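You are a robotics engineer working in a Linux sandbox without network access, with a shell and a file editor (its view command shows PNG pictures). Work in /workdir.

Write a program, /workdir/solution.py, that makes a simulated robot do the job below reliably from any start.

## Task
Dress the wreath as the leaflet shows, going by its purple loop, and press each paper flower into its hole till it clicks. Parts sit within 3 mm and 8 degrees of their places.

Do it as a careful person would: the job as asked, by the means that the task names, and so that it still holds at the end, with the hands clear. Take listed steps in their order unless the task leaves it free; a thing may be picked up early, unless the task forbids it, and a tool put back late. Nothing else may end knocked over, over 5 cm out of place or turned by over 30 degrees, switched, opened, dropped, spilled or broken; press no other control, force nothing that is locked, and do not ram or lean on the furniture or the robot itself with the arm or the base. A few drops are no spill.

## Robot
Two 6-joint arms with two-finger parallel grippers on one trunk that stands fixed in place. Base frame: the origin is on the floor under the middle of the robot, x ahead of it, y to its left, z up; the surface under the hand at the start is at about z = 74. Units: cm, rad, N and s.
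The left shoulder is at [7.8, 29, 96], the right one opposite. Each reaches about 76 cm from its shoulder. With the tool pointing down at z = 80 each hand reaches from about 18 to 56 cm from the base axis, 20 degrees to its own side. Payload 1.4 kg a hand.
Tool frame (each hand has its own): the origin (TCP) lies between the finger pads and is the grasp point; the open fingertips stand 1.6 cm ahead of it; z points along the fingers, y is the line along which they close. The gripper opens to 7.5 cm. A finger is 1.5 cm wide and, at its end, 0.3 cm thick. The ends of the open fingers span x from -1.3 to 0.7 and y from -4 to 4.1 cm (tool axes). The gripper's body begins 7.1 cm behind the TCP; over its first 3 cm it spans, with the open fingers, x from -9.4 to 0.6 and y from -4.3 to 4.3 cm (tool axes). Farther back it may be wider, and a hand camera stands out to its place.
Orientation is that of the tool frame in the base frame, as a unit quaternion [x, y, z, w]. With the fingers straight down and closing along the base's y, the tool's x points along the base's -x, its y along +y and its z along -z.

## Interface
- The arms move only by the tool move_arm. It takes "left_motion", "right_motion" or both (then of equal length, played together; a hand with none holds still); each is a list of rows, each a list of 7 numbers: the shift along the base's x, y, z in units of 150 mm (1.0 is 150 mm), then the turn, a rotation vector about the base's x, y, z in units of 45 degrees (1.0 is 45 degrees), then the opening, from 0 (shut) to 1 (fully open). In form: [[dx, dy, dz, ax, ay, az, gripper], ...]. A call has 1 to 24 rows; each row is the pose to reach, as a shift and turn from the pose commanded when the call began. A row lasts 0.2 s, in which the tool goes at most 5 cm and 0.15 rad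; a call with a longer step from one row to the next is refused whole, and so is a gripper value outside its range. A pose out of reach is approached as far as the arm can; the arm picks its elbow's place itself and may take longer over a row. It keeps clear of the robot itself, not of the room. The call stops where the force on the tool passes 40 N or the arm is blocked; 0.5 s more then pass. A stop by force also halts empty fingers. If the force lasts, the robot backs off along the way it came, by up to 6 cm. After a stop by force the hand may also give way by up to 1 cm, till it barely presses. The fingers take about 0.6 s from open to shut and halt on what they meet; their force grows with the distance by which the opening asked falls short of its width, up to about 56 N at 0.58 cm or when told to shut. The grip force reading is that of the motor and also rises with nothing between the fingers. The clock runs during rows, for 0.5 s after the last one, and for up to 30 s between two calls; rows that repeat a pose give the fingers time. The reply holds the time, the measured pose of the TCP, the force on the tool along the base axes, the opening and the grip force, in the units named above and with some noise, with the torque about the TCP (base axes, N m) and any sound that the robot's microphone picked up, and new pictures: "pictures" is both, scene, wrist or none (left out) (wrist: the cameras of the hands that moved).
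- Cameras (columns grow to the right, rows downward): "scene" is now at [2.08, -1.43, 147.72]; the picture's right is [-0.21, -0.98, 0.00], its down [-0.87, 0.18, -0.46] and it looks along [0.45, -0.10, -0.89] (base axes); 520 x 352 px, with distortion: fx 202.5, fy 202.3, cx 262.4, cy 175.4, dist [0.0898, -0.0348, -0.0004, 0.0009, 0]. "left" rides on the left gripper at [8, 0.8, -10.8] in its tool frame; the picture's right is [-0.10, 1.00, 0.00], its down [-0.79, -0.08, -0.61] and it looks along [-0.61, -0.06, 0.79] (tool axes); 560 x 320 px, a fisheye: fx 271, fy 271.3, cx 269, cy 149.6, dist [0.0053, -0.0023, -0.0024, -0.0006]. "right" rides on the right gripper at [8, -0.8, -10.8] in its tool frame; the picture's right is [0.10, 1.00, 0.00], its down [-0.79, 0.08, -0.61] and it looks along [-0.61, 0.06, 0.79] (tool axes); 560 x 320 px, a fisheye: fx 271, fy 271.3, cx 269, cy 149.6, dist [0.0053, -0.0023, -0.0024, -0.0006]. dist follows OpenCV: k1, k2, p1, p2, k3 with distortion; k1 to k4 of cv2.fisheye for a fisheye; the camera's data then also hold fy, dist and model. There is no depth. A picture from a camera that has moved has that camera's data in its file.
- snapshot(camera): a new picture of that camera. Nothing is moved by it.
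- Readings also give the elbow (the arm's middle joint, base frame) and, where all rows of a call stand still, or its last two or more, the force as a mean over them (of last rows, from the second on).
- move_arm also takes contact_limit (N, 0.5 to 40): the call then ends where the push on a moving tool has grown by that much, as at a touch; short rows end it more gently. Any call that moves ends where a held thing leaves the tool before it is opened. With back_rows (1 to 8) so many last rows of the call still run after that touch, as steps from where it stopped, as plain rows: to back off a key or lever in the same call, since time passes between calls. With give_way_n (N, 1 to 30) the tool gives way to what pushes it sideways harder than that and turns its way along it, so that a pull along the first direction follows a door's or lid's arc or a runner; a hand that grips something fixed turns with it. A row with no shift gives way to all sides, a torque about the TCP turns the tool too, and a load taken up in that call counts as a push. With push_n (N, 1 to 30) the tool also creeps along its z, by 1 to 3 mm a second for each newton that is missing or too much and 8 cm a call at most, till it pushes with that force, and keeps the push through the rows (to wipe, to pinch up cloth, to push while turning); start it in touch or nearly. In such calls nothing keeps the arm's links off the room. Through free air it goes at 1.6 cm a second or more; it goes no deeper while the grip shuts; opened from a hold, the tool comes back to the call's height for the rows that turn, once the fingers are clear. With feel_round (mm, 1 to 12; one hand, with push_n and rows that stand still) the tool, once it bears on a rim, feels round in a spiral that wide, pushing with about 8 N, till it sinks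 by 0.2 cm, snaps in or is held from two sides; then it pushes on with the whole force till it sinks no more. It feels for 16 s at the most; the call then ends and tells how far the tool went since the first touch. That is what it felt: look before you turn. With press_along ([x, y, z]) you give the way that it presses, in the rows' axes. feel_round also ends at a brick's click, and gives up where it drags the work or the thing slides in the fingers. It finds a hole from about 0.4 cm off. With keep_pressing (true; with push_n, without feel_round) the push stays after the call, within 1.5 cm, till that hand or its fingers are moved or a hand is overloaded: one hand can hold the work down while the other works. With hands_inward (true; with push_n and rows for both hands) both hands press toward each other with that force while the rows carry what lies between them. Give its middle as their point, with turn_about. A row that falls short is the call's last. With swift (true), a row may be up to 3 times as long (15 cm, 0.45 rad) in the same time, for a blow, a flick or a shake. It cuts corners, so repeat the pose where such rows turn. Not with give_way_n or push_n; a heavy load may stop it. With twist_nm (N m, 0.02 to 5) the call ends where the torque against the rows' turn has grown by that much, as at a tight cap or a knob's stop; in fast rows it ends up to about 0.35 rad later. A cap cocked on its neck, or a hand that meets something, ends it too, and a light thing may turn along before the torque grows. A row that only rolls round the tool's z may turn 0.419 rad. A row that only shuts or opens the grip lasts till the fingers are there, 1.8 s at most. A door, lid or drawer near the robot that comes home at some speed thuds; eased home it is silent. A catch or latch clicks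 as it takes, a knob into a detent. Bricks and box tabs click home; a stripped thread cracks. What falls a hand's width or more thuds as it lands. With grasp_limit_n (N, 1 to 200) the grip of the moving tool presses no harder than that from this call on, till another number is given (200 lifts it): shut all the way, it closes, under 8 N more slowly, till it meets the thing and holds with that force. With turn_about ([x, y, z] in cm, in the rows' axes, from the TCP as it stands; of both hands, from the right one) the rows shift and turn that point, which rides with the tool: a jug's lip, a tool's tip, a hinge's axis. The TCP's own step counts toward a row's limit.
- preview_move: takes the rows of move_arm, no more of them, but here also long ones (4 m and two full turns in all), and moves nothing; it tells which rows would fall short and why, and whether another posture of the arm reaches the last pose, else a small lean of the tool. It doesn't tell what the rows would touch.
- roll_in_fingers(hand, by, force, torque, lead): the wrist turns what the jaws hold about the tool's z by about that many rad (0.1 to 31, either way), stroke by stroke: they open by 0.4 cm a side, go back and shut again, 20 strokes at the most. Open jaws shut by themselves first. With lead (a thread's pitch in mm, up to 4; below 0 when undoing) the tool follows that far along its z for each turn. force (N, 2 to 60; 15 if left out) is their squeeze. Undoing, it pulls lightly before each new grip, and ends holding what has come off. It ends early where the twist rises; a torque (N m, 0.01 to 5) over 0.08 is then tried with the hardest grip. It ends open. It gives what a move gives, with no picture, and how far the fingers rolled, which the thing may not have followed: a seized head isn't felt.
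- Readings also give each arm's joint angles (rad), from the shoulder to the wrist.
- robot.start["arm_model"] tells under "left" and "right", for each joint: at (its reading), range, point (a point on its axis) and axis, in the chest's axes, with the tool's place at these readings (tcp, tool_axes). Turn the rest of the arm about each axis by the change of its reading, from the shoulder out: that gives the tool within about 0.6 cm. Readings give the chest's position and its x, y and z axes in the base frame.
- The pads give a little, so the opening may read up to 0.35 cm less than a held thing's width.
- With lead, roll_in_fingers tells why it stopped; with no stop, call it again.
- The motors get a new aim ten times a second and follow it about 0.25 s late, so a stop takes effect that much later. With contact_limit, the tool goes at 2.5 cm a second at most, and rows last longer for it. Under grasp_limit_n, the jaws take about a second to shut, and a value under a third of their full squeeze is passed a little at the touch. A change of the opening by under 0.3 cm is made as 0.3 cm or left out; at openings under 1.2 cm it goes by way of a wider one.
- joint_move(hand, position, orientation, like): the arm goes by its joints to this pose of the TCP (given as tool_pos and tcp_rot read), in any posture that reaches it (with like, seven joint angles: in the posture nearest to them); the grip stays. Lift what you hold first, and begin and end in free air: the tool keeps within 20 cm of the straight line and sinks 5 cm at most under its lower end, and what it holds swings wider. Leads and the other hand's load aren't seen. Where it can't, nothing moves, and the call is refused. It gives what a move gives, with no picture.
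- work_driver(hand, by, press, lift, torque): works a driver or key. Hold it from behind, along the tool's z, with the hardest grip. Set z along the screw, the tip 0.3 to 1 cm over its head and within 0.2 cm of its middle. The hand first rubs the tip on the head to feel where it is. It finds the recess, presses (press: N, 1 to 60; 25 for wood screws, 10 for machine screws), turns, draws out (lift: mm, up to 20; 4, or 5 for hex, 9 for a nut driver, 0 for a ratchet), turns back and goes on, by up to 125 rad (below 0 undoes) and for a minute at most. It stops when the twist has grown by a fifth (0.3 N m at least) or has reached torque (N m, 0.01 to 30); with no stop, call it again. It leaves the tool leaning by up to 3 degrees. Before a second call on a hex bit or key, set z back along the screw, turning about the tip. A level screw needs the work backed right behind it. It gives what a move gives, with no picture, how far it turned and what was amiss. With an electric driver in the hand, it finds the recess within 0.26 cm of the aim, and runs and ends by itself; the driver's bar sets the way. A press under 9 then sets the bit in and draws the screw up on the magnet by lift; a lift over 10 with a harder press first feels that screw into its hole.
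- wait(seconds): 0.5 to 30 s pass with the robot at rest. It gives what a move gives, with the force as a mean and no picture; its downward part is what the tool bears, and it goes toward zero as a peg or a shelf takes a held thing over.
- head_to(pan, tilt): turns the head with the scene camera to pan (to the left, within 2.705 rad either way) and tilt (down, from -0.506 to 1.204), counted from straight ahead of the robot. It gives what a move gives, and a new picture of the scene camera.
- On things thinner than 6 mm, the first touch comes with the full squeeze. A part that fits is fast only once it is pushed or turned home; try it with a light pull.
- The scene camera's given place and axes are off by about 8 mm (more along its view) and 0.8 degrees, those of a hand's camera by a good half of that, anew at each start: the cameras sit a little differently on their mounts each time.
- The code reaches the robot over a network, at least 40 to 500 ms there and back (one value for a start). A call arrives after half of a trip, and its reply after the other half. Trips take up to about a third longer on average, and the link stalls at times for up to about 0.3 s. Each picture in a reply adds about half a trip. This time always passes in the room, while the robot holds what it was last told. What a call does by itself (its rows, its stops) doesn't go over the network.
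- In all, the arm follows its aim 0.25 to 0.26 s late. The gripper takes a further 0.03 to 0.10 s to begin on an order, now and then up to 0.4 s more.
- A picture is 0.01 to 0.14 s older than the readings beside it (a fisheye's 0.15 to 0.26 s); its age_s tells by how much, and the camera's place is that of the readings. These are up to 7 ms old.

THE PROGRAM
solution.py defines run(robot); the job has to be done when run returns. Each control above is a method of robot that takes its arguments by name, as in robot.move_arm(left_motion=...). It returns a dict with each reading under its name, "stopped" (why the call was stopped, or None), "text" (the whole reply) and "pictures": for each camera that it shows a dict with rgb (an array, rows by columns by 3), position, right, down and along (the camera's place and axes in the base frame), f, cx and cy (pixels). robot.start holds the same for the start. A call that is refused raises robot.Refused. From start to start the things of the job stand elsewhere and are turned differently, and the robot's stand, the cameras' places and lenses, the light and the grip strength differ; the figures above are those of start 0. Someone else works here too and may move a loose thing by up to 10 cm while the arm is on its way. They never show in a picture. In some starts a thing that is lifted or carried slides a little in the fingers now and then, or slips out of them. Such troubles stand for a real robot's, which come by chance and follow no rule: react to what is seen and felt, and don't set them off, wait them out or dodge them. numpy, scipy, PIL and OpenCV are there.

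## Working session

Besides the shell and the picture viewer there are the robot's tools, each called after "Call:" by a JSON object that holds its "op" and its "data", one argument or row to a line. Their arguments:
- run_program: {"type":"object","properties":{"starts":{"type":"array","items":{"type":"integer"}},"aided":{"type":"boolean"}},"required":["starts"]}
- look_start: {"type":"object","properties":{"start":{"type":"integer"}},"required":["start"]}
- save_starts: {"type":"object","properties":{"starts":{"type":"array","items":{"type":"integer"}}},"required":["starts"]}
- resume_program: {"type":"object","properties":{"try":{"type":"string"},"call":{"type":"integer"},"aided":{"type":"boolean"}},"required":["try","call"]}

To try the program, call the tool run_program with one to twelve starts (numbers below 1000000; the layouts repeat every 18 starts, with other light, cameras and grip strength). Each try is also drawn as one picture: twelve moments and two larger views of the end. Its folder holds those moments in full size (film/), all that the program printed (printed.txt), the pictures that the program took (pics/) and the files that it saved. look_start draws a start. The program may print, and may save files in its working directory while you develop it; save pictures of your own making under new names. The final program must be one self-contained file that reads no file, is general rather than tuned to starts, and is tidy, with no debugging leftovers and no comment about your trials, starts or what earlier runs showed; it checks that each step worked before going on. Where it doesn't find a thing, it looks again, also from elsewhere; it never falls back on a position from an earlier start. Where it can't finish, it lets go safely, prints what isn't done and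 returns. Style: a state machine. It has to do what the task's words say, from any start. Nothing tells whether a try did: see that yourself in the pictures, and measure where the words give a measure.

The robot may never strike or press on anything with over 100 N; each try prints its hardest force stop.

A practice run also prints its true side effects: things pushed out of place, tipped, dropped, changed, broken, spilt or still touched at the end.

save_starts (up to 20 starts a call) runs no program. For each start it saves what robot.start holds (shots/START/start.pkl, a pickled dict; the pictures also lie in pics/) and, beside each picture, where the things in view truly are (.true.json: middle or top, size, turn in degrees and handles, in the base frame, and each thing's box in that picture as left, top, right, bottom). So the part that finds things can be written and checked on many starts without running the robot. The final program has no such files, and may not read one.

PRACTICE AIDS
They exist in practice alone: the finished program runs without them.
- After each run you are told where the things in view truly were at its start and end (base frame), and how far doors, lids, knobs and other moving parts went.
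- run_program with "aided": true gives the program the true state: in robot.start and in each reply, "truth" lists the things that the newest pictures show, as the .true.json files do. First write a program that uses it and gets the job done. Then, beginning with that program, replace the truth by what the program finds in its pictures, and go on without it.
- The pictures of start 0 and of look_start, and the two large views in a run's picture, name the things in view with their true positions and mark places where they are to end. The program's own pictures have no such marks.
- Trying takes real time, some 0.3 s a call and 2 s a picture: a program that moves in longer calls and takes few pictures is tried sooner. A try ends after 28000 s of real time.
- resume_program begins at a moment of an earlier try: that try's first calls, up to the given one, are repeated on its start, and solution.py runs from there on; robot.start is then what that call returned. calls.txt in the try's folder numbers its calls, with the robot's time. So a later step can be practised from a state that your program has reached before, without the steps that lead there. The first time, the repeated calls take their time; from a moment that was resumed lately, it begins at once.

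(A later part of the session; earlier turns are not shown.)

```bash
cd /workdir; cat src/p1_geometry.py src/p2_camera.py src/p3_arm.py
```

```text
import copy
import functools
import itertools
import re
from collections import namedtuple
from dataclasses import dataclass

import numpy as np
import cv2
from scipy.optimize import least_squares
from scipy.spatial.transform import Rotation

SIDES = ("left", "right")
UP = np.array([0.0, 0.0, 1.0])
RANDOM = np.random.default_rng(0)

# Sizes of the work, in cm.
TABLE_Z = 74.0
PLATE_BOTTOM, PLATE_TOP = 79.4, 87.3
RING_TOP = TABLE_Z + 1.9
RING_RADIUS = 10.8
HOLES = 15
EYELET_WIDTH = 1.3
PEG = 1.4
BOARD_TOP = TABLE_Z + 2.2
BOARD_HALF = np.array([13.5, 6.0])
BOARD_PITCH = 7.5

# Profiles are rows of height over the peg's tip and radius.
PEG_PROFILE = np.array([[0, 0.12], [0.15, 0.21], [0.35, 0.27], [1.0, 0.27]])
COLLAR_PROFILE = np.array([[1.47, 0.59], [1.75, 0.6]])
CALYX_PROFILE = np.array([[PEG, 0.45], [2.4, 0.93]])

# A kind of flower: its bloom as seen, the height and width of the bloom's widest ring, its whole height,
# and the tilts at which it lies on its peg and on its side.
Kind = namedtuple("Kind", "bloom waist width height lying sideways")
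ROSE = Kind(np.array([[2.24, 0.94], [3.33, 1.72], [3.92, 1.75], [4.53, 0.72]]), 3.6, 3.8, 4.7, 1.1, 1.76)
KINDS = {"red": ROSE, "white": ROSE,
         "pink": Kind(np.array([[2.53, 1.32], [3.03, 2.08], [3.88, 2.28], [4.9, 0.95]]), 3.5, 4.7, 5.0, 0.98, 1.9),
         "blue": Kind(np.array([[2.48, 1.49], [3.46, 2.17], [4.3, 2.04], [5.1, 1.03]]), 3.6, 4.5, 5.2, 0.98, 1.9),
         "yellow": Kind(np.array([[2.32, 1.57], [2.5, 1.72], [3.35, 1.46], [4.15, 0.76]]), 2.7, 3.8, 4.4, 0.91, 1.99)}

# Colours as their shares of red and blue, once the table's wood has been brought to WOOD.
WOOD = np.array([153.0, 125.0, 86.0])
TINTS = {"pink": (0.45, 0.33), "blue": (0.22, 0.45), "yellow": (0.50, 0.08), "red": (0.63, 0.20),
         "white": (0.335, 0.325), "purple": (0.33, 0.44), "green": (0.31, 0.21),
         "wood": (0.425, 0.235), "shade": (0.49, 0.18)}

FINGERTIPS = np.array([[0.3, -3.9, 1.65], [0.3, 3.9, 1.65]])  # in the tool frame, fully open


# ---------------------------------------------------------------- geometry

def rot(axis, angle):
    """Rotation matrices about a coordinate axis (0, 1 or 2)."""
    angle = np.asarray(angle, float)
    i, j = (axis + 1) % 3, (axis + 2) % 3
    R = np.zeros(angle.shape + (3, 3))
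    R[..., axis, axis] = 1
    R[..., i, i] = R[..., j, j] = np.cos(angle)
    R[..., j, i] = np.sin(angle)
    R[..., i, j] = -np.sin(angle)
    return R


def turn(vector):
    return Rotation.from_rotvec(vector).as_matrix()


def apply(R, v):
    return (R @ np.asarray(v, float)[..., None])[..., 0]


def norm(v):
    return np.linalg.norm(v, axis=-1)


def unit(v):
    return v / np.maximum(norm(v), 1e-9)[..., None]


def wrap(angle):
    return (angle + np.pi) % (2 * np.pi) - np.pi


def bearing(v):
    return np.arctan2(v[..., 1], v[..., 0])


def grid(*axes):
    return [a.ravel() for a in np.meshgrid(*axes, indexing="ij")]


def lifted(xy, z):
    return np.concatenate([xy, np.broadcast_to(np.asarray(z, float)[..., None], xy.shape[:-1] + (1,))], -1)


def placed(pose, xy):
    """Points of a flat thing, for poses given as x, y and yaw."""
    return pose[..., None, :2] + xy @ rot(2, -pose[..., 2])[..., :2, :2]


def circle(radii, count):
    radius, angle = grid(radii, np.arange(count) * 2 * np.pi / count)
    return np.c_[radius * np.cos(angle), radius * np.sin(angle)]


def search(cost, low, high, count=1500):
    """The cheapest parameters between two bounds, and their cost. The cost takes a row for each candidate."""
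    low, high = np.array(low, float), np.array(high, float)
    x = RANDOM.uniform(low, high, (count, len(low)))
    for spread, kept in ((0.08, 30), (0.04, 15), (0.015, 8), (0.005, 4), (0.002, 2)):
        best = x[np.argsort(cost(x))[:kept]]
        x = np.repeat(best, 40, 0)
        x = np.vstack([best, np.clip(x + spread * (high - low) * RANDOM.normal(size=x.shape), low, high)])
    costs = cost(x)
    return x[costs.argmin()], costs.min()


def stance(heading, lean):
    """Tool axes with a level closing line. The fingers lean toward the heading; the camera trails."""
    return rot(2, heading) @ rot(1, np.pi - np.asarray(lean))


def hand_parts(opening):
    """Corners of the two fingers and of the palm, in the tool frame."""
    finger = np.array([[0.8, 0, 1.7], [0.8, 0.3, 1.7], [-0.5, 0, 1.7], [-0.5, 0.3, 1.7], [0.8, 1.7, -4], [0.8, 1.9, -7],
                       [0.8, 0, -7], [-7, 0, -5.5], [-7, 1.7, -5.5]]) + [0, opening / 2, 0]
    return [finger, finger * [1, -1, 1], np.stack(grid([-9.4, 0.8], [-5.5, 0, 5.5], [-11, -6.1]), -1)]


class Chain:
    """Closed-form kinematics of one arm, for arrays of poses.

    The six angles are: heading, shoulder, elbow and wrist pitch, wrist swing, roll."""

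    USED = [0, 1, 3, 4, 5, 6]

    def __init__(self, start, side):
        model = start["arm_model"][side]
        chest, axes = np.array(start["chest position"]), np.array(start["chest axes"]).T
        point = np.array(model["point"])[self.USED] @ axes.T + chest
        axis = np.array(model["axis"])[self.USED] @ axes.T
        R = Rotation.from_matrix(axes @ np.array(model["tool_axes"]).T).as_matrix()
        wrist = point[5] + axis[5] * ((point[4] - point[5]) @ axis[5])
        self.base = np.r_[point[0, :2], point[1, 2]]
        self.offset = norm(point[1] - self.base)
        self.tool = R.T @ (axes @ np.array(model["tcp"]) + chest - wrist)
        heading = bearing(wrist - self.base)
        plane = rot(2, heading)
        links = np.diff(np.vstack([point[1:4], wrist]), axis=0) @ plane
        self.lengths = np.hypot(links[:, 0], links[:, 2])
        upper, fore, _ = np.arctan2(links[:, 0], links[:, 2])
        pitch, swing, roll = self._wrist_angles(plane.T @ R)
        at = np.array([heading, upper, fore - upper, pitch - fore, swing, roll])
        own_axes = np.array([UP] + [plane[:, 1]] * 3 + [(plane @ rot(1, pitch))[:, 0], R[:, 2]])
        self.sign = np.sign((own_axes * axis).sum(1))
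        self.zero = at - self.sign * np.array(model["at"])[self.USED]
        self.limits = np.sort(np.array(model["range"])[self.USED] * self.sign[:, None] + self.zero[:, None])
        self.limits[2, 0] = 0.15  # a straight elbow is singular

    @staticmethod
    def _wrist_angles(M):
        return (np.arctan2(M[..., 0, 2], M[..., 2, 2]) % (2 * np.pi),
                -np.arcsin(np.clip(M[..., 1, 2], -1, 1)), np.arctan2(M[..., 1, 0], M[..., 1, 1]))

    def angles(self, readings):
        return np.array(readings)[self.USED] * self.sign + self.zero

    def joints(self, a):
        """Places of the elbow, the wrist's pitch joint and the wrist's centre."""
        pitch = np.cumsum(a[..., 1:4], -1)
        r = self.offset + np.cumsum(self.lengths * np.sin(pitch), -1)
        z = np.cumsum(self.lengths * np.cos(pitch), -1)
        return self.base + np.stack([r * np.cos(a[..., :1]), r * np.sin(a[..., :1]), z], -1)

    def forward(self, a):
        R = rot(2, a[..., 0]) @ rot(1, a[..., 1:4].sum(-1)) @ rot(0, a[..., 4]) @ rot(2, a[..., 5])
        return self.joints(a)[..., 2, :] + R @ self.tool, R

    def inverse(self, p, R):
        w = p - R @ self.tool - self.base
        heading = bearing(w)
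        pitch, swing, roll = self._wrist_angles(rot(2, -heading) @ R)
        l1, l2, l3 = self.lengths
        r = norm(w[..., :2]) - self.offset - l3 * np.sin(pitch)
        z = w[..., 2] - l3 * np.cos(pitch)
        elbow = np.arccos(np.clip((r * r + z * z - l1 * l1 - l2 * l2) / (2 * l1 * l2), -1, 1))
        upper = np.arctan2(r, z) - np.arctan2(l2 * np.sin(elbow), l1 + l2 * np.cos(elbow))
        return np.stack([heading, upper, elbow, pitch - upper - elbow, swing, roll], -1)

    def room(self, a):
        """Angle left to the nearest joint limit; negative out of reach."""
        return np.minimum(a - self.limits[:, 0], self.limits[:, 1] - a).min(-1)

    def load(self, a):
        """Rough gravity torques (N m) on the joints."""
        s = np.sin(np.cumsum(a[..., 1:4], -1))
        wrist = 1.1 * s[..., 2] + 0.5 * s[..., 2] * np.cos(a[..., 4])
        elbow = wrist + 4.8 * s[..., 1]
        none = np.zeros_like(wrist)
        return np.stack([none, elbow + 8.1 * s[..., 0], elbow, wrist, none, none], -1)


# ---------------------------------------------------------------- pictures

def balance(rgb):
    """Scale the channels so that the table's wood has one colour in every picture."""
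    sample = rgb[::3, ::3].reshape(-1, 3) + 0.5
    red, blue = sample[:, 0] / sample[:, 1], sample[:, 2] / sample[:, 1]
    wood = (red > 1.08) & (red < 1.6) & (blue > 0.48) & (blue < 0.8) & (sample[:, 1] > 40)
    if wood.sum() < 200:
        return rgb.astype(np.float32)
    seen = np.array([np.median(red[wood]), 1, np.median(blue[wood])]) * np.median(sample[wood, 1])
    return (rgb * WOOD / seen).astype(np.float32)


def tints(rgb):
    """How much each pixel belongs to each named colour."""
    rgb = cv2.GaussianBlur(rgb, (0, 0), 0.6)
    total = rgb.sum(-1) + 15
    chroma = (rgb[..., ::2] + 5) / total[..., None]
    off = chroma[..., None, :] - np.array(list(TINTS.values()), np.float32)
    far = (off * off).sum(-1) + off.sum(-1) ** 2
    share = np.exp((far.min(-1, keepdims=True) - far) / 0.004)
    shares = dict(zip(TINTS, np.moveaxis(share / share.sum(-1, keepdims=True), -1, 0)))
    dark = np.clip((290 - total) / 80, 0, 1)
    straw = np.clip((0.21 - chroma[..., 1]) / 0.025, 0, 1) * np.clip((0.46 - chroma[..., 0]) / 0.02, 0, 1) * (1 - dark)
    wood = shares["wood"] + shares.pop("shade")
    shares.update(white=shares["white"] * np.clip((total - 130) / 120, 0, 1), calyx=shares["green"] * dark,
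                  yellow=shares["yellow"] + straw * wood, wood=(1 - straw) * wood)
    return shares


def sample(image, pixels):
    flat = pixels.reshape(-1, pixels.shape[-2], 2).astype(np.float32)
    return cv2.remap(image, flat, None, cv2.INTER_LINEAR).reshape(pixels.shape[:-1] + image.shape[2:])


class View:
    """A picture with its lens and the best known pose of its camera."""

    def __init__(self, picture, arm=None):
        self.rgb = balance(picture["rgb"])
        self.focal = np.array([picture["f"], picture["fy"]])
        self.centre = np.array([picture["cx"], picture["cy"]])
        self.dist = np.array(picture["dist"])
        self.fisheye = picture["model"] == "fisheye"
        self.position = np.array(picture["position"], float)
        self.axes = np.array([picture["right"], picture["down"], picture["along"]], float).T
        self.arm = arm
        if arm:
            self.angles, self.heading, self.opening = arm.angles, arm.heading.copy(), arm.opening
            self.place()

    def place(self):
        self.position, self.axes = self.arm.camera(self.angles, self.heading)

    def tints(self):
        return tints(self.rgb)

    def clear(self):
        """1 where the picture shows the room, 0 where the camera's own hand may be."""
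        mask = np.ones(self.rgb.shape[:2], np.float32)
        if self.arm:
            place, axes = self.arm.camera_mount()
            for part in hand_parts(self.opening):
                hull = cv2.convexHull(self.pixels((part - place) @ axes).astype(np.int32))
                cv2.fillConvexPoly(mask, hull, 0)
        return cv2.erode(mask, np.ones((7, 7)))

    def _distort(self, xy):
        r2, k = (xy * xy).sum(-1, keepdims=True), self.dist
        if self.fisheye:
            return xy * (1 + r2 * (k[0] + r2 * (k[1] + r2 * (k[2] + r2 * k[3]))))
        return xy * (1 + r2 * (k[0] + r2 * k[1])) + 2 * xy * (xy @ k[[3, 2]])[..., None] + r2 * k[[3, 2]]

    def pixels(self, v):
        """Pixels of points given in the camera's axes."""
        if self.fisheye:
            r = np.maximum(norm(v[..., :2]), 1e-9)
            xy = v[..., :2] * (np.minimum(np.arctan2(r, v[..., 2]), 1.6) / r)[..., None]
        else:
            xy = np.clip(v[..., :2] / np.maximum(v[..., 2:], 1e-3), -1.5, 1.5)
        return self._distort(xy) * self.focal + self.centre

    def project(self, points):
        return self.pixels((points - self.position) @ self.axes)

    def rays(self, pixels):
        """Unit rays through pixels, in the base frame."""
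        seen = (np.asarray(pixels, float) - self.centre) / self.focal
        xy = seen.copy()
        for _ in range(8):
            xy += seen - self._distort(xy)
        r = norm(xy)[..., None]
        v = np.concatenate([xy * np.sinc(r / np.pi), np.cos(r)] if self.fisheye else [xy, np.ones_like(r)], -1)
        return unit(v) @ self.axes.T

    def on_level(self, pixels, z):
        d = self.rays(pixels)
        return self.position + d * (z - self.position[2]) / np.minimum(d[..., 2:], -0.02)

    def inside(self, pixels, margin=0):
        size = np.array(self.rgb.shape[1::-1])
        return ((pixels >= margin) & (pixels < size - 1 - margin)).all(-1)


def find_eyelets(view):
    """Pixels of the round brass islands in the wreath's green."""
    zoom = 3
    r, g, b = cv2.split(cv2.resize(cv2.GaussianBlur(view.rgb, (0, 0), 0.5), None, fx=zoom, fy=zoom, interpolation=cv2.INTER_CUBIC))
    green = (g - r > 0.05 * (g + r + 10)) & (g > 1.15 * b)
    count, labels, stats, centres = cv2.connectedComponentsWithStats((~green).astype(np.uint8), connectivity=4)
    found = []
    for i in range(1, count):
        x, y, w, h, area = stats[i]
        if not 60 < area < 9000 or min(w, h) < 5 or min(x, y) == 0 or x + w == r.shape[1] or y + h == r.shape[0]:
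            continue
        spread = np.sqrt(np.linalg.eigvalsh(np.cov(np.nonzero(labels[y:y + h, x:x + w] == i))))
        pixel = (centres[i] - 1) / zoom
        width = 4 * spread[1] / zoom / view.focal[0] * norm(view.on_level(pixel, RING_TOP) - view.position)
        if area > 0.95 * 4 * np.pi * spread.prod() and 0.75 < width / EYELET_WIDTH < 1.35:
            found.append(pixel)
    return np.array(found).reshape(-1, 2)


# ---------------------------------------------------------------- arms

class Arm:
    """One arm: calibrated kinematics, and motions that allow for the joints' friction."""

    SAG = np.radians([0, 0.04, 0.25, 0.4, 0, 0])  # per N m
    PLAY = np.radians([0.12, 0.03, 0, 0, 0.1, 0.09])
    # Spread of what calibration finds: joint zeros, camera shift, camera turn, elbow sag, shift of the whole arm.
    SPREAD = np.r_[0.01, 0.007, 0.012, 0.05, 0.04, 0.04, [0.5] * 3, [0.01] * 3, 0.0012, [2.0] * 3]
    STIFFNESS = np.array([80, 80, 80, 10, 10, 10.0])  # N m per rad
    FULL_OPENING = 7.5

    def __init__(self, link, side):
        self.link, self.side = link, side
        self.chain = Chain(link.state, side)
        self.sense = 1 if side == "left" else -1
        self.errors = np.zeros(len(self.SPREAD))
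        self.heading = np.zeros(6)  # the way in which each joint last moved
        self.landing = np.array([0, 0, 0, 0.017, 0.013, 0])  # how far short of their command the wrist joints stop
        self.failures = []  # angles at which something went wrong
        self.angles = self.command = self.chain.angles(self.reading("joint angles"))
        self.grip = min(1.0, self.opening / self.FULL_OPENING)
        p, R = self.chain.forward(self.angles)
        view = View(link.state["pictures"][side])
        self.mount = R.T @ (view.position - p), Rotation.from_matrix(R.T @ view.axes).as_matrix()

    def reading(self, name):
        return self.link.state[f"{self.side}_{name}"]

    @property
    def opening(self):
        return self.reading("opening")

    def update(self):
        angles = self.chain.angles(self.reading("joint angles"))
        self.heading += np.clip((angles - self.angles) / 0.003, -2, 2) * (np.abs(angles - self.angles) > 0.0015)
        self.heading, self.angles = np.clip(self.heading, -1, 1), angles

    # True poses from read angles, and back.

    def _deviation(self, a, heading, errors):
        sag = self.SAG + np.array([0, 0, errors[12], 0, 0, 0])
        return errors[:6] + sag * (self.chain.load(a) - [0, 8, 5, 0, 0, 0]) - self.PLAY * heading

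    def pose(self, a=None, heading=0.0, errors=None):
        if a is None:
            a, heading = self.angles, self.heading
        errors = self.errors if errors is None else errors
        p, R = self.chain.forward(a + self._deviation(a, heading, errors))
        return p + errors[13:], R

    def solve(self, p, R):
        a = self.chain.inverse(p - self.errors[13:], R)
        return a - self._deviation(a, 0.0, self.errors)

    def camera_mount(self, errors=None):
        errors = self.errors if errors is None else errors
        return self.mount[0] + errors[6:9], turn(errors[9:12]) @ self.mount[1]

    def camera(self, a, heading=0.0, errors=None):
        p, R = self.pose(a, heading, errors)
        place, axes = self.camera_mount(errors)
        return p + R @ place, R @ axes

    # Motions.

    def _lead(self, a, way):
        """How far the command has to be ahead of joints that move this way."""
        load = self.chain.load(a)[1]
        friction = np.array([0.006, 0.005 + 0.0022 * abs(load), 0.017, 0.015, 0.014, 0.012])
        return friction * way - [0, 0.0007 * load - 0.003, 0.004, 0, 0, 0]

    def send(self, commands, rest=0, **options):
        """Play commanded joint angles as rows. False where the robot cut the motion short."""
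        rows = [self.command]
        for a in commands:
            a = np.clip(a, self.chain.limits[:, 0] + 0.01, self.chain.limits[:, 1] - 0.01)
            p, R = self.chain.forward(np.linspace(rows[-1], a, 9))
            size = max(norm(np.diff(p, axis=0)).max() / 4.6,
                       Rotation.from_matrix(R[1:] @ R[:-1].transpose(0, 2, 1)).magnitude().max() / 0.14)
            rows.extend(np.linspace(rows[-1], a, max(1, int(np.ceil(8 * size))) + 1)[1:])
        rows = np.array(rows[1:] + rows[-1:] * rest)
        for part in np.array_split(rows, -(-len(rows) // 24)):
            p0, R0 = self.chain.forward(self.command)
            p, R = self.chain.forward(part)
            motion = np.c_[(p - p0) / 15, Rotation.from_matrix(R @ R0.T).as_rotvec() / (np.pi / 4),
                           np.full(len(p), self.grip)]
            reply = self.link.call("move_arm", **{f"{self.side}_motion": motion.tolist()}, **options)
            self.command = part[-1]
            if reply["stopped"] or "out of reach" in reply["text"]:
                self.resume()
                return False
        return True

    def resume(self):
        """Give the robot an absolute pose, so that the commanded one is known again."""
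        p, R = self.chain.forward(self.angles)
        self.command = self.angles
        self.link.call("joint_move", hand=self.side, position=p.tolist(),
                       orientation=Rotation.from_matrix(R).as_quat().tolist(), like=self.reading("joint angles"))

    def follow(self, path, rest=0, **options):
        """Lead the joints through these angles, one row each."""
        path = np.vstack([self.angles, path])
        way, commands = np.zeros(6), []
        for i in range(1, len(path)):
            ahead = path[min(i + 2, len(path) - 1)] - path[max(0, min(i - 1, len(path) - 4))]
            way = np.where(np.abs(ahead) > 0.001, np.sign(ahead), way)
            if i == 1:
                commands.append(path[0] + self._lead(path[0], way))
            commands.append(path[i] + self._lead(path[i], way))
        return self.send(commands, rest, **options)

    def go(self, a, via=(), rest=0):
        """Through joint space, at full speed but for the last bit."""
        last = a - (via[-1] if len(via) else self.angles)
        return self.follow([*via, a - last * min(0.3, 0.03 / max(np.abs(last).max(), 1e-6)), a], rest)

    def line(self, p, R=None, step=1.0, rest=0, **options):
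        """Move the tool along a straight line, by this much a row."""
        p0, R0 = self.pose(self.angles)
        R = R0 if R is None else R
        swing = Rotation.from_matrix(R @ R0.T).as_rotvec()
        t = np.linspace(0, 1, 2 + int(max(norm(p - p0), 20 * norm(swing)) / step))[1:, None]
        path = self.solve(p0 + t * (p - p0), turn(t * swing) @ R0)
        return self.chain.room(path).min() > -0.05 and self.follow(path, rest, **options)

    def jacobian(self, point, a=None):
        """How a point of the tool moves with each joint, in cm per rad."""
        a = self.angles if a is None else a
        p, R = self.pose(a[..., None, :] + 1e-4 * np.eye(7, 6))
        moved = p + R @ point
        return np.swapaxes(moved[..., :6, :] - moved[..., 6:, :], -1, -2) / 1e-4

    def land(self, change, tolerance, tries=7):
        """Turn the two wrist joints exactly. They stick, so each try backs off and comes in anew."""
        goal = self.angles + change - self.PLAY * (self.heading - 1)
        bias = self.landing
        for _ in range(tries):
            off = np.abs(goal - self.angles) > tolerance
            off[[0, 1, 2, 5]] = False
            if not off.any():
                break
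            rest = self.angles + self._lead(self.angles, 0)
            aim = np.where(off, goal + bias, rest)
            self.send([aim - 0.05 * off, aim - 0.05 * off, aim - 0.02 * off, aim - 0.008 * off, aim], rest=1)
            bias += 0.4 * off * np.clip(goal - self.angles, -0.008, 0.008)
        return goal - self.angles

    def dip(self, angle, rest=0):
        """Turn the shoulder alone."""
        way = np.sign(angle) * np.eye(6)[1]
        return self.send(self.angles + self._lead(self.angles, way) + np.outer(np.linspace(0, abs(angle), 5), way), rest)

    def pressing(self, a, point, force):
        """The command at which a point of the tool, which cannot move, pushes down with this force."""
        return a - force * self.jacobian(point, a)[..., 2, :] / 100 / self.STIFFNESS

    def press(self, point, forces, rest=0):
        return self.send([self.pressing(self.angles, point, force) for force in forces], rest)

    def set_grip(self, opening, rest=3, **options):
        self.grip = float(np.clip(opening / self.FULL_OPENING, 0, 1))
        return self.send([self.command], rest, **options)

    def look(self):
        return View(self.link.call("snapshot", camera=self.side)["pictures"][self.side], self)


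class Link:
    """The robot's controls, with its latest readings and what it has heard."""

    def __init__(self, robot):
        self.robot, self.state = robot, robot.start
        self.clicks = 0
        self.arms = {side: Arm(self, side) for side in SIDES}

    def call(self, control, **arguments):
        try:
            reply = getattr(self.robot, control)(**arguments)
        except self.robot.Refused as refusal:
            return {"stopped": f"refused: {refusal}"}
        if "clock" in reply:
            self.state = reply
            self.clicks += bool(re.search(r"heard:.*(snap|click)", reply["text"]))
            for arm in self.arms.values():
                arm.update()
        return reply
```

```bash
cd /workdir; cat src/p4_wreath.py src/p5_flowers.py src/p6_survey.py
```

```text
# ---------------------------------------------------------------- wreath and calibration

PITCH = 2 * np.pi / HOLES


def hole_places(ring):
    """The holes, clockwise from the loop, of a ring given as x, y and the loop's bearing."""
    a = ring[2] - PITCH * (np.arange(HOLES) + 0.5)
    return np.c_[ring[0] + RING_RADIUS * np.cos(a), ring[1] + RING_RADIUS * np.sin(a), np.full(HOLES, RING_TOP)]


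def number_eyelets(view, loop):
    """Pixels and numbers of the eyelets in a view of most of the ring, wherever that lies."""
    pixels = find_eyelets(view)
    if len(pixels) < 7:
        return None
    P = view.on_level(pixels, RING_TOP)[:, :2]
    trios = P[np.array(list(itertools.combinations(range(len(P)), 3)))]
    chords = trios[:, 1:] - trios[:, :1]
    centres = trios[:, 0] + apply(np.linalg.pinv(chords), (chords ** 2).sum(-1) / 2)
    radii = norm(centres - trios[:, 0])
    misses = np.abs(norm(P - centres[:, None]) - radii[:, None])
    best = np.argmin(np.minimum(misses, 0.7).sum(1) + 99 * (np.abs(radii / RING_RADIUS - 1) > 0.2))
    near = misses[best] < 0.9
    pixels, steps = pixels[near], (loop - bearing(P[near] - centres[best])) / PITCH - 0.5
    phase = np.angle(np.exp(2j * np.pi * steps).sum()) / (2 * np.pi)
    numbers = np.round(steps - phase).astype(int) % HOLES
    ring = np.r_[centres[best], loop - phase * PITCH]
    while len(numbers) >= 7:
        holes = hole_places(ring)[numbers] - view.position
        fit = least_squares(lambda x: (view.pixels((holes - x[:3]) @ turn(x[3:]) @ view.axes) - pixels).ravel(),
                            np.zeros(6), loss="soft_l1", f_scale=0.5)
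        errors = norm(fit.fun.reshape(-1, 2))
        if errors.max() < 0.8:
            return pixels, numbers, ring
        pixels, numbers = np.delete(pixels, errors.argmax(), 0), np.delete(numbers, errors.argmax())
    return None


def find_fingertips(views):
    """Pixels of the two open fingertips: what stays grey while the background changes."""
    arm, view, zoom = views[0].arm, views[0], 4
    place, axes = arm.mount
    stack = np.array([v.rgb for v in views], np.float32)
    warmth = np.median((stack.max(-1) - stack[..., 2]) / (stack.max(-1) + 10), 0)
    tips = []
    for tip in FINGERTIPS:
        guess = view.pixels((tip - place) @ axes)
        back = unit(view.pixels((tip - [0, 0, 1.5] - place) @ axes) - guess)
        x, y = (guess - 36).astype(int)
        crop = cv2.resize(warmth[y:y + 90, x:x + 72], None, fx=zoom, fy=zoom, interpolation=cv2.INTER_CUBIC)
        _, labels, stats, _ = cv2.connectedComponentsWithStats((crop < np.percentile(crop, [5, 60]).mean()).astype(np.uint8))
        finger = (np.argwhere(labels == 1 + stats[1:, 4].argmax())[:, ::-1] - 1.5) / zoom + [x, y]
        depth = finger @ back
        end = np.sort(depth)[8]
        middle = finger[depth < end + 4].mean(0)
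        tips.append(middle + back * (end - middle @ back))
    return np.array(tips)


def fit_arm(arm, sights, tips=None):
    """Fit an arm's errors to sights of the ring: (view, pixels, numbers, ring as first seen).

    The ring may have been moved once between two of them. Gives its last pose and the misfit in pixels."""
    count = len(arm.SPREAD)
    usual = arm.chain.inverse(np.array([32.0, 20.0 * arm.sense, 92.0]), stance(0.0, 0.0))

    def misses(x, moved_at):
        errors, out = x[:count] * arm.SPREAD, []
        for i, (view, pixels, numbers, _) in enumerate(sights):
            position, axes = arm.camera(view.angles, view.heading, errors)
            ring = x[count:count + 3] + (x[count + 3:] if i < moved_at else 0)
            miss = view.pixels((hole_places(ring)[numbers] - position) @ axes) - pixels
            out.append((miss - 0.8 * miss.mean(0)).ravel() / 0.3)
        if tips is not None:
            place, axes = arm.camera_mount(errors)
            out.append((sights[0][0].pixels((FINGERTIPS - place) @ axes) - tips).ravel() / 1.5)
        out.append((arm.pose(usual, 0.0, errors)[0] - arm.chain.forward(usual)[0]) / 0.6)  # the readings' own claim
        return np.concatenate(out + [x[:count], x[count + 3:] * [0.1, 0.1, 10]])

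    def fit(moved_at):
        start = np.r_[arm.errors / arm.SPREAD, sights[-1][3], 0, 0, 0]
        return least_squares(misses, start, args=(moved_at,), max_nfev=15)

    best = fit(0)
    if np.mean(best.fun ** 2) > 1.5:
        best = min([best] + [fit(i) for i in range(1, len(sights))], key=lambda f: f.cost + 30 * f.x[-3:].any())
    arm.errors = best.x[:count] * arm.SPREAD
    return best.x[count:count + 3], np.sqrt(np.mean(best.fun ** 2))


# ---------------------------------------------------------------- flowers

def direction(tilt, azimuth):
    return np.stack([np.sin(tilt) * np.cos(azimuth), np.sin(tilt) * np.sin(azimuth), np.cos(tilt)], -1)


def lathe(profile, tip, axis, count=16):
    """Points on the circles of a profile, for one pose or an array of them."""
    side = unit(np.cross(axis, [0.8, 0.6, 0.1]))[..., None, :]
    height, angle = grid(np.arange(len(profile)), np.arange(count) * 2 * np.pi / count)
    spokes = np.cos(angle)[:, None] * side + np.sin(angle)[:, None] * np.cross(axis[..., None, :], side)
    return tip[..., None, :] + profile[height, :1] * axis[..., None, :] + profile[height, 1:] * spokes


class Glimpse:
    """The part of a view that shows one flower."""

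    SPOTS = np.stack(grid(*[np.linspace(-3.2, 3.2, 33)] * 2), -1)  # cm, across the line of sight
    NORMALS = rot(2, np.arange(32) * np.pi / 16)[:, :2, 0].T

    def __init__(self, view, colour, guess, doubt=0.1, reaches=(3.2, 2.8, 2.6, 2.6, 2.6)):
        self.kind, self.eye = KINDS[colour], view.position
        self.doubt = doubt  # how far off the camera's pose may be
        self.range = norm(guess - self.eye)
        tint = view.tints[colour] * view.clear
        for reach in reaches:
            self.ray = unit(guess - self.eye)
            self.across = np.linalg.svd(self.ray[None])[2][1:]
            pixels = view.project(guess + self.SPOTS @ self.across)
            bloom = sample(tint, pixels) ** 3 * (norm(self.SPOTS) < reach)
            guess = guess + bloom @ self.SPOTS @ self.across / (bloom.sum() + 0.1)
        self.clear = sample(view.clear, pixels)
        self.seen = np.array([sample(view.tints[name], pixels) for name in (colour, "calyx")]) * self.clear
        self.good = 30 < bloom.sum() < 500 and self.clear[norm(self.SPOTS) < 2].mean() > 0.6

    def cover(self, points, swell=0.0):
        """The silhouette of the points' convex hull, widened by the swell."""
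        flat = self.range * ((points - self.eye) @ self.across.T) / ((points - self.eye) @ self.ray)[..., None]
        outside = (self.SPOTS @ self.NORMALS - (flat @ self.NORMALS).max(-2, keepdims=True)).max(-1)
        return 0.5 - 0.5 * np.tanh((outside - swell) / 0.2)

    def draw(self, waist, axis, swell=0.0):
        """Where bloom and calyx would show, for flowers in these poses."""
        tip = waist - self.kind.waist * axis
        bloom, calyx = self.cover(lathe(self.kind.bloom, tip, axis), swell), self.cover(lathe(CALYX_PROFILE, tip, axis))
        below = 0.5 + 0.5 * np.tanh(axis @ self.ray / 0.1)[..., None]
        return np.stack([bloom * (1 - calyx * below), calyx * (1 - bloom * (1 - below))], -2) * self.clear


def fit_flower(glimpses, guess, oddness):
    """The waist and axis that explain the glimpses best, allowing for how odd a pose is.

    Also gives how far the last glimpse is off, and how much of the drawing shows in the worst one."""
    across = np.vstack([g.across for g in glimpses])
    sights = np.concatenate([g.across @ g.eye for g in glimpses])
    waist = np.linalg.solve(across.T @ across + 0.003 * np.eye(3), sights @ across + 0.003 * guess)
    slips = sights - across @ waist  # each view may be a little off
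    seen, doubts = np.array([g.seen for g in glimpses]), np.repeat([g.doubt for g in glimpses], 2)

    def draw(waist, axis, swell, slips):
        return np.stack([g.draw(waist + slip @ g.across, axis, swell) for g, slip in zip(glimpses, slips.reshape(-1, 2))], -3)

    def misses(x):
        return np.r_[(draw(x[:3], unit(x[3:6]), x[6], x[7:]) - seen).ravel(),
                     (x[:3] - guess) / 3, 10 * (norm(x[3:6]) - 1), x[6] / 0.3, x[7:] / doubts]

    count = np.arange(150)
    axes = direction(np.arccos(1 - count / 74.5), 2.4 * count)
    costs = ((draw(waist, axes, 0.0, slips) - seen) ** 2).sum((1, 2, 3))
    first = axes[costs.argmin()]
    second = axes[np.argmin(costs + 1e6 * (axes @ first > 0.8))]
    fits = [least_squares(misses, np.r_[waist, axis, 0, slips], max_nfev=12, ftol=1e-3) for axis in (first, second, UP)]
    x = min(fits, key=lambda fit: fit.cost + oddness(fit.x[:3], unit(fit.x[3:6]))).x
    drawn = draw(x[:3], unit(x[3:6]), x[6], x[7:])
    return x[:3], unit(x[3:6]), x[-2:] @ across[-2:], ((drawn * seen).sum((1, 2)) / (drawn ** 2).sum((1, 2))).min()


def outline(pixels, spacing=1.0):
    """Evenly spaced points round a convex hull, with their outward normals."""
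    hull = cv2.convexHull(pixels.astype(np.float32))[:, 0]
    hull = np.vstack([hull, hull[:1]])
    run = np.r_[0, np.cumsum(norm(np.diff(hull, axis=0)))]
    at = np.arange(0, run[-1], spacing)
    points = np.c_[np.interp(at, run, hull[:, 0]), np.interp(at, run, hull[:, 1])]
    along = unit(np.roll(points, -1, 0) - np.roll(points, 1, 0))
    return points, along[:, ::-1] * [1, -1]


def landmarks(view, tip, axis):
    """Pixels of a peg's tip and of the point of its collar's rim that is nearest to the camera."""
    toward = view.position - tip
    rim = tip + COLLAR_PROFILE[0] @ [axis, unit(toward - (toward @ axis) * axis)]
    return view.project(np.array([tip, rim]))


def locate_peg(view, tip, axis, reach=8):
    """The landmarks of a peg near where it is expected, from the edges of collar and peg, and their strength."""
    r, g, b = cv2.split(cv2.GaussianBlur(view.rgb, (0, 0), 0.6))
    image = np.dstack([np.sqrt(r + g + b) / 5, 10 * (g - r) / (g + r + 20), 6 * (g - b) / (g + b + 20)])
    end, rim = landmarks(view, tip, axis)
    up = unit(rim - end)

    def edges(profile):
        points, normals = outline(view.project(lathe(profile, tip, axis)))
        lower = normals @ up < 0.3
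        return points[lower], normals[lower]

    def steps(points, normals):
        return sample(image, points + normals) - sample(image, points - normals)

    points, normals = edges(COLLAR_PROFILE)
    shifts = np.stack(grid(*[np.arange(-reach, reach + 0.1, 0.5)] * 2), -1)
    shift = shifts[np.argmax(np.tanh(steps(points + shifts[:, None], normals)[..., 0]).mean(1) - 0.002 * norm(shifts) ** 2)]
    points, normals = edges(PEG_PROFILE)
    share = np.clip((rim - points) @ up / (norm(rim - end) - 3), 0, 1)[:, None]
    across, swing, along = grid(np.arange(-1.5, 1.6, 0.5), np.arange(-3, 3.1, 0.25), np.arange(-7, 5.1, 0.25))
    side = up[::-1] * [1, -1]
    moved = points + shift + (across[:, None, None] + swing[:, None, None] * share) * side + along[:, None, None] * share * up
    inside = sample(image, moved - 1.5 * normals)[..., 1:]  # a peg has one hue throughout
    strength = (np.tanh(norm(steps(moved, normals))) - 0.6 * np.tanh(norm(inside - inside.mean(1, keepdims=True)))).mean(1)
    best = np.argmax(strength - 0.01 * across ** 2 - 0.002 * swing ** 2 - 0.0005 * along ** 2)
    return np.array([end + (across[best] + swing[best]) * side + along[best] * up, rim]) + shift, strength[best]


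def leafiness(view):
    r, g, _ = cv2.split(view.rgb)
    return np.clip(10 * (g - r) / (g + r + 10), 0, 1)


def locate_eyelet(view, hole, tip, axis, reach):
    """The middle of the eyelet near a place, behind a held flower, and how much of its rim shows."""
    green = leafiness(view)
    image = np.dstack([green, 1 - green])
    for profile in (PEG_PROFILE + [-0.05, 0.06], np.vstack([PEG_PROFILE[2:] + [0, 0.06], COLLAR_PROFILE]), CALYX_PROFILE):
        cv2.fillConvexPoly(image, cv2.convexHull(view.project(lathe(profile, tip, axis)).round().astype(np.int32)), (0, 0))
    spots = lifted(np.stack(grid(*[np.arange(-reach, reach, 0.04)] * 2), -1), 0)
    spots = spots[norm(spots) < reach]
    probes = hole + spots[:, None] + lifted(circle([0.75, 0.53, 0.15], 24), 0)
    around, rim, middle = np.split(sample(image, view.project(probes)), 3, axis=1)
    fit = (around[..., 0] * rim[..., 1]).mean(1) * (1 - middle[..., 0].mean(1))
    best = np.argmax(fit - 0.1 * (norm(spots) / reach) ** 2)
    return hole + spots[best], fit[best]


# ---------------------------------------------------------------- the table, as seen from above

STEP = 0.25
PLAN = np.stack(np.meshgrid(np.arange(10, 100, STEP), np.arange(-90, 90, STEP), indexing="ij"), -1)


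def from_above(view, image, z):
    """An image of the view, laid flat at this height."""
    return sample(image, view.project(lifted(PLAN, z)))


def on_plan(image, xy):
    return sample(image, (xy - PLAN[0, 0])[..., ::-1] / STEP)


def blur(image, cm):
    return cv2.GaussianBlur(image, (0, 0), cm / STEP)


def disc(cm):
    return cv2.getStructuringElement(cv2.MORPH_ELLIPSE, (int(cm / STEP) | 1,) * 2)


def opened(mask, cm):
    """What is left of a mask without its parts narrower than this."""
    return cv2.morphologyEx(mask.astype(np.uint8), cv2.MORPH_OPEN, disc(cm))


def patches(mask):
    """The connected parts of a mask, largest first."""
    _, labels, stats, _ = cv2.connectedComponentsWithStats(mask.astype(np.uint8))
    return (labels == 1 + i for i in np.argsort(-stats[1:, 4]))


def peaks(image, level, reach):
    """Indices of an image's local maxima over a level, highest first."""
    found = np.argwhere((image > level) & (image >= cv2.dilate(image, disc(2 * reach))))
    return found[np.argsort(-image[tuple(found.T)])]


def find_ring(view, last=None):
    """The wreath's x, y and the bearing of its loop."""
    wood = view.tints["wood"]
    cover = blur(from_above(view, 1 - wood + view.tints["green"], RING_TOP), 0.5)
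    band, bare = circle([8.5, 10.8, 13], 24), circle([3, 6, 17.5], 24)
    centre, cost = search(lambda x: (on_plan(cover, x[:, None] + bare) - on_plan(cover, x[:, None] + band)).mean(1),
                          [20, -50], [75, 50])
    radius = norm(PLAN - centre)
    purple = blur(from_above(view, view.tints["purple"], RING_TOP - 0.7), 1.0) * (np.abs(radius - 16.5) < 3)
    if cost > -0.5 or (purple.max() < 0.1 and last is None):
        return None
    if purple.max() < 0.1:
        return np.r_[centre, last[2]]
    near = norm(PLAN - PLAN[tuple(peaks(purple, 0, 1)[0])]) < 4
    return np.r_[centre, bearing(purple[near] @ (PLAN[near] - centre))]


def read_leaflet(view, ring):
    """The colours that the leaflet shows, clockwise from its loop, or None."""
    up, y = np.meshgrid(np.arange(42, -6, -STEP), np.arange(60, -60, -STEP), indexing="ij")
    pixels = view.project(np.dstack([ring[0] + 25 + 0.35 * up, ring[1] + y, TABLE_Z + 0.94 * up]))
    r, g, b = cv2.split(blur(sample(view.rgb, pixels), 0.25) + 1)
    shares = {colour: blur(sample(view.tints[colour], pixels), 0.5) for colour in KINDS}
    leaves = cv2.morphologyEx(((g > r) & (g > 1.2 * b)).astype(np.uint8), cv2.MORPH_CLOSE, disc(4))
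    for patch in itertools.islice(patches(leaves), 3):
        inside = cv2.fillConvexPoly(np.zeros(up.shape, np.float32), cv2.convexHull(np.argwhere(patch.T)), 1)
        discs = [spot[::-1] for colour in KINDS if colour != "white"
                 for spot in peaks(blur(shares[colour] * inside, 0.5), 0.3, 1.2)]
        if len(discs) < 8:
            continue
        centre, size, angle = cv2.fitEllipse(np.array(discs, np.float32))
        frame = rot(2, np.radians(angle))[:2, :2]
        shape = frame @ np.diag(size) @ frame.T / 2
        around = circle([1.3, 1.45, 1.6], 120)
        purple = sample(blur(np.minimum(r, b) / g, 0.8), centre + around @ shape).reshape(3, -1).sum(0)
        loop = bearing(around[purple.argmax()])
        steps = (bearing((discs - np.array(centre)) @ np.linalg.inv(shape)) - loop) / PITCH - 0.5
        phase = np.exp(2j * np.pi * steps).mean()
        angles = loop + PITCH * (np.arange(HOLES) + 0.5 + np.angle(phase) / (2 * np.pi))
        spots = centre + np.c_[np.cos(angles), np.sin(angles)] @ shape
        read = np.array([sample(share, spots) for share in shares.values()])
        if phase.real > 0.4 and read.max(0).min() > 0.4:
            return [list(KINDS)[i] for i in read.argmax(0)]
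    return None


def find_furnishings(view, ring):
    """Masks of the table's top and of the tall things at its back, and boxes round these.

    A box is x, y, yaw, half length, half width and top."""
    wood = from_above(view, view.tints["wood"] * (view.rgb.sum(-1) > 130), TABLE_Z) > 0.8
    wreath = norm(PLAN - ring[:2]) < 18
    top = next(patch for patch in patches(opened(wood | wreath, 3)) if patch[wreath].any())
    table = cv2.fillConvexPoly(np.zeros(top.shape, np.uint8), cv2.convexHull(np.argwhere(top.T)), 1)
    things = cv2.morphologyEx((~wood & ~wreath).astype(np.uint8), cv2.MORPH_CLOSE, disc(1.5)) * table
    tall, boxes = np.zeros_like(table), []
    for leaflet in itertools.islice(patches(cv2.morphologyEx(things, cv2.MORPH_OPEN, np.ones((int(16 / STEP) | 1,) * 2))), 1):
        x, y = PLAN[leaflet].T
        foot = y[x < x.min() + 4]
        boxes += [[x.min() + back + 8, (foot.min() + foot.max()) / 2, 0, 8, np.ptp(foot) / 2, TABLE_Z + top]
                  for back, top in ((0.5, 6), (2, 15), (4.5, 32))]  # it leans back
        tall[leaflet] = 1
    for patch in patches(opened(things > cv2.dilate(tall, disc(2)), 5.3)):
        if PLAN[patch][:, 0].max() > ring[0] + 35:
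            centre, size, angle = cv2.minAreaRect(PLAN[patch].astype(np.float32))
            boxes.append([*centre, np.radians(angle), size[0] / 2, size[1] / 2, TABLE_Z + 10])
            tall |= cv2.dilate(patch.astype(np.uint8), disc(3)) & things
    return table, tall, np.array(boxes).reshape(-1, 6)


BOARD_HOLES = BOARD_PITCH * np.stack(grid([-1.5, -0.5, 0.5, 1.5], [-0.5, 0.5]), -1)


def board_marks(view):
    """Two maps at the boards' height: the redder wood that they are made of, and dark dots."""
    r, g, b = cv2.split(blur(from_above(view, view.rgb, BOARD_TOP), 0.2) + 5)
    wood = from_above(view, view.tints["wood"] * view.clear, BOARD_TOP) > 0.9
    wood = cv2.erode(wood.astype(np.float32), disc(1))
    red = np.log(r / g) - 0.45 * np.log(g / b)
    red = np.clip((red - blur(red * wood, 8) / (blur(wood, 8) + 1e-3)) / 0.05, -1, 1) * wood
    light = np.log(r + g + b)
    around = np.min([np.roll(light, shift, (0, 1)) for shift in circle([0.8 / STEP], 8).round().astype(int)], 0)
    return blur(red, 0.3), blur(np.clip((around - light) / 0.15, 0, 1) * (blur(wood, 1) > 0.5), 0.25)


def sharpen_board(dots, board):
    """A board's pose, drawn to the holes that show."""
    def cost(x):
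        return 0.01 * norm((x - board) * [1, 1, 30]) ** 2 - on_plan(dots, placed(x, BOARD_HOLES)).sum(1)

    return search(cost, board - [2, 2, 0.1], board + [2, 2, 0.1], 3000)[0]


def find_boards(view, table, known):
    """The poses of the two boards. A known pose stands unless another fits much better."""
    red, dots = board_marks(view)
    near_dots, boards = blur(cv2.dilate(dots, disc(1.5)), 0.5), []
    inner = np.stack(grid(np.linspace(-12.5, 12.5, 9), [-5, 0, 5]), -1)
    outer = np.vstack([np.stack(grid(np.linspace(-12, 12, 9), [-7, 7]), -1), np.stack(grid([-15.5, 15], [-4, 0, 4]), -1)])

    def cost(x):
        taken = sum(9 * (norm(x[:, :2] - board[:2]) < 24) for board in boards)
        return taken + sum(weight * on_plan(image, placed(x, points)).mean(1) for weight, image, points in
                           ((1, red, outer), (-1, red * table, inner), (-3, near_dots * table, BOARD_HOLES)))

    for _ in range(2):
        poses = np.array([search(cost, [20, -60, -1.6], [70, 60, 1.6], 30000)[0], *known])
        costs = cost(poses) - 0.4 * (np.arange(len(poses)) > 0)
        if costs.min() < -0.6:
            boards.append(sharpen_board(dots, poses[costs.argmin()]))
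    return boards


def behind_body(view, z, margin):
    """Where the robot's own body hides this level from the camera."""
    points = lifted(PLAN, z)
    return body_distance(points + (view.position - points) * min(1, (PLATE_TOP - z) / (view.position[2] - z))) < margin


def find_blooms(view, allowed):
    """Strength, colour and place of every spot that looks like a bloom."""
    z, found = TABLE_Z + 2.8, []
    clear = from_above(view, view.clear, z) * ~behind_body(view, z, 0.4)
    fringe = blur(from_above(view, view.tints["purple"] + view.tints["blue"], z), 1.5)  # these mix with wood to grey
    for colour in KINDS:
        tint = (from_above(view, view.tints[colour], z) * clear).astype(np.float32)
        spot = blur(tint, 1.0) - (2.0 * blur(tint, 3.0) + fringe if colour == "white" else 0.6 * blur(tint, 3.0))
        found += [(spot[i, j], colour, lifted(PLAN[i, j], z)) for i, j in peaks(spot, 0.15, 2.2) if allowed[i, j]]
    return sorted(found, key=lambda bloom: -bloom[0])
```

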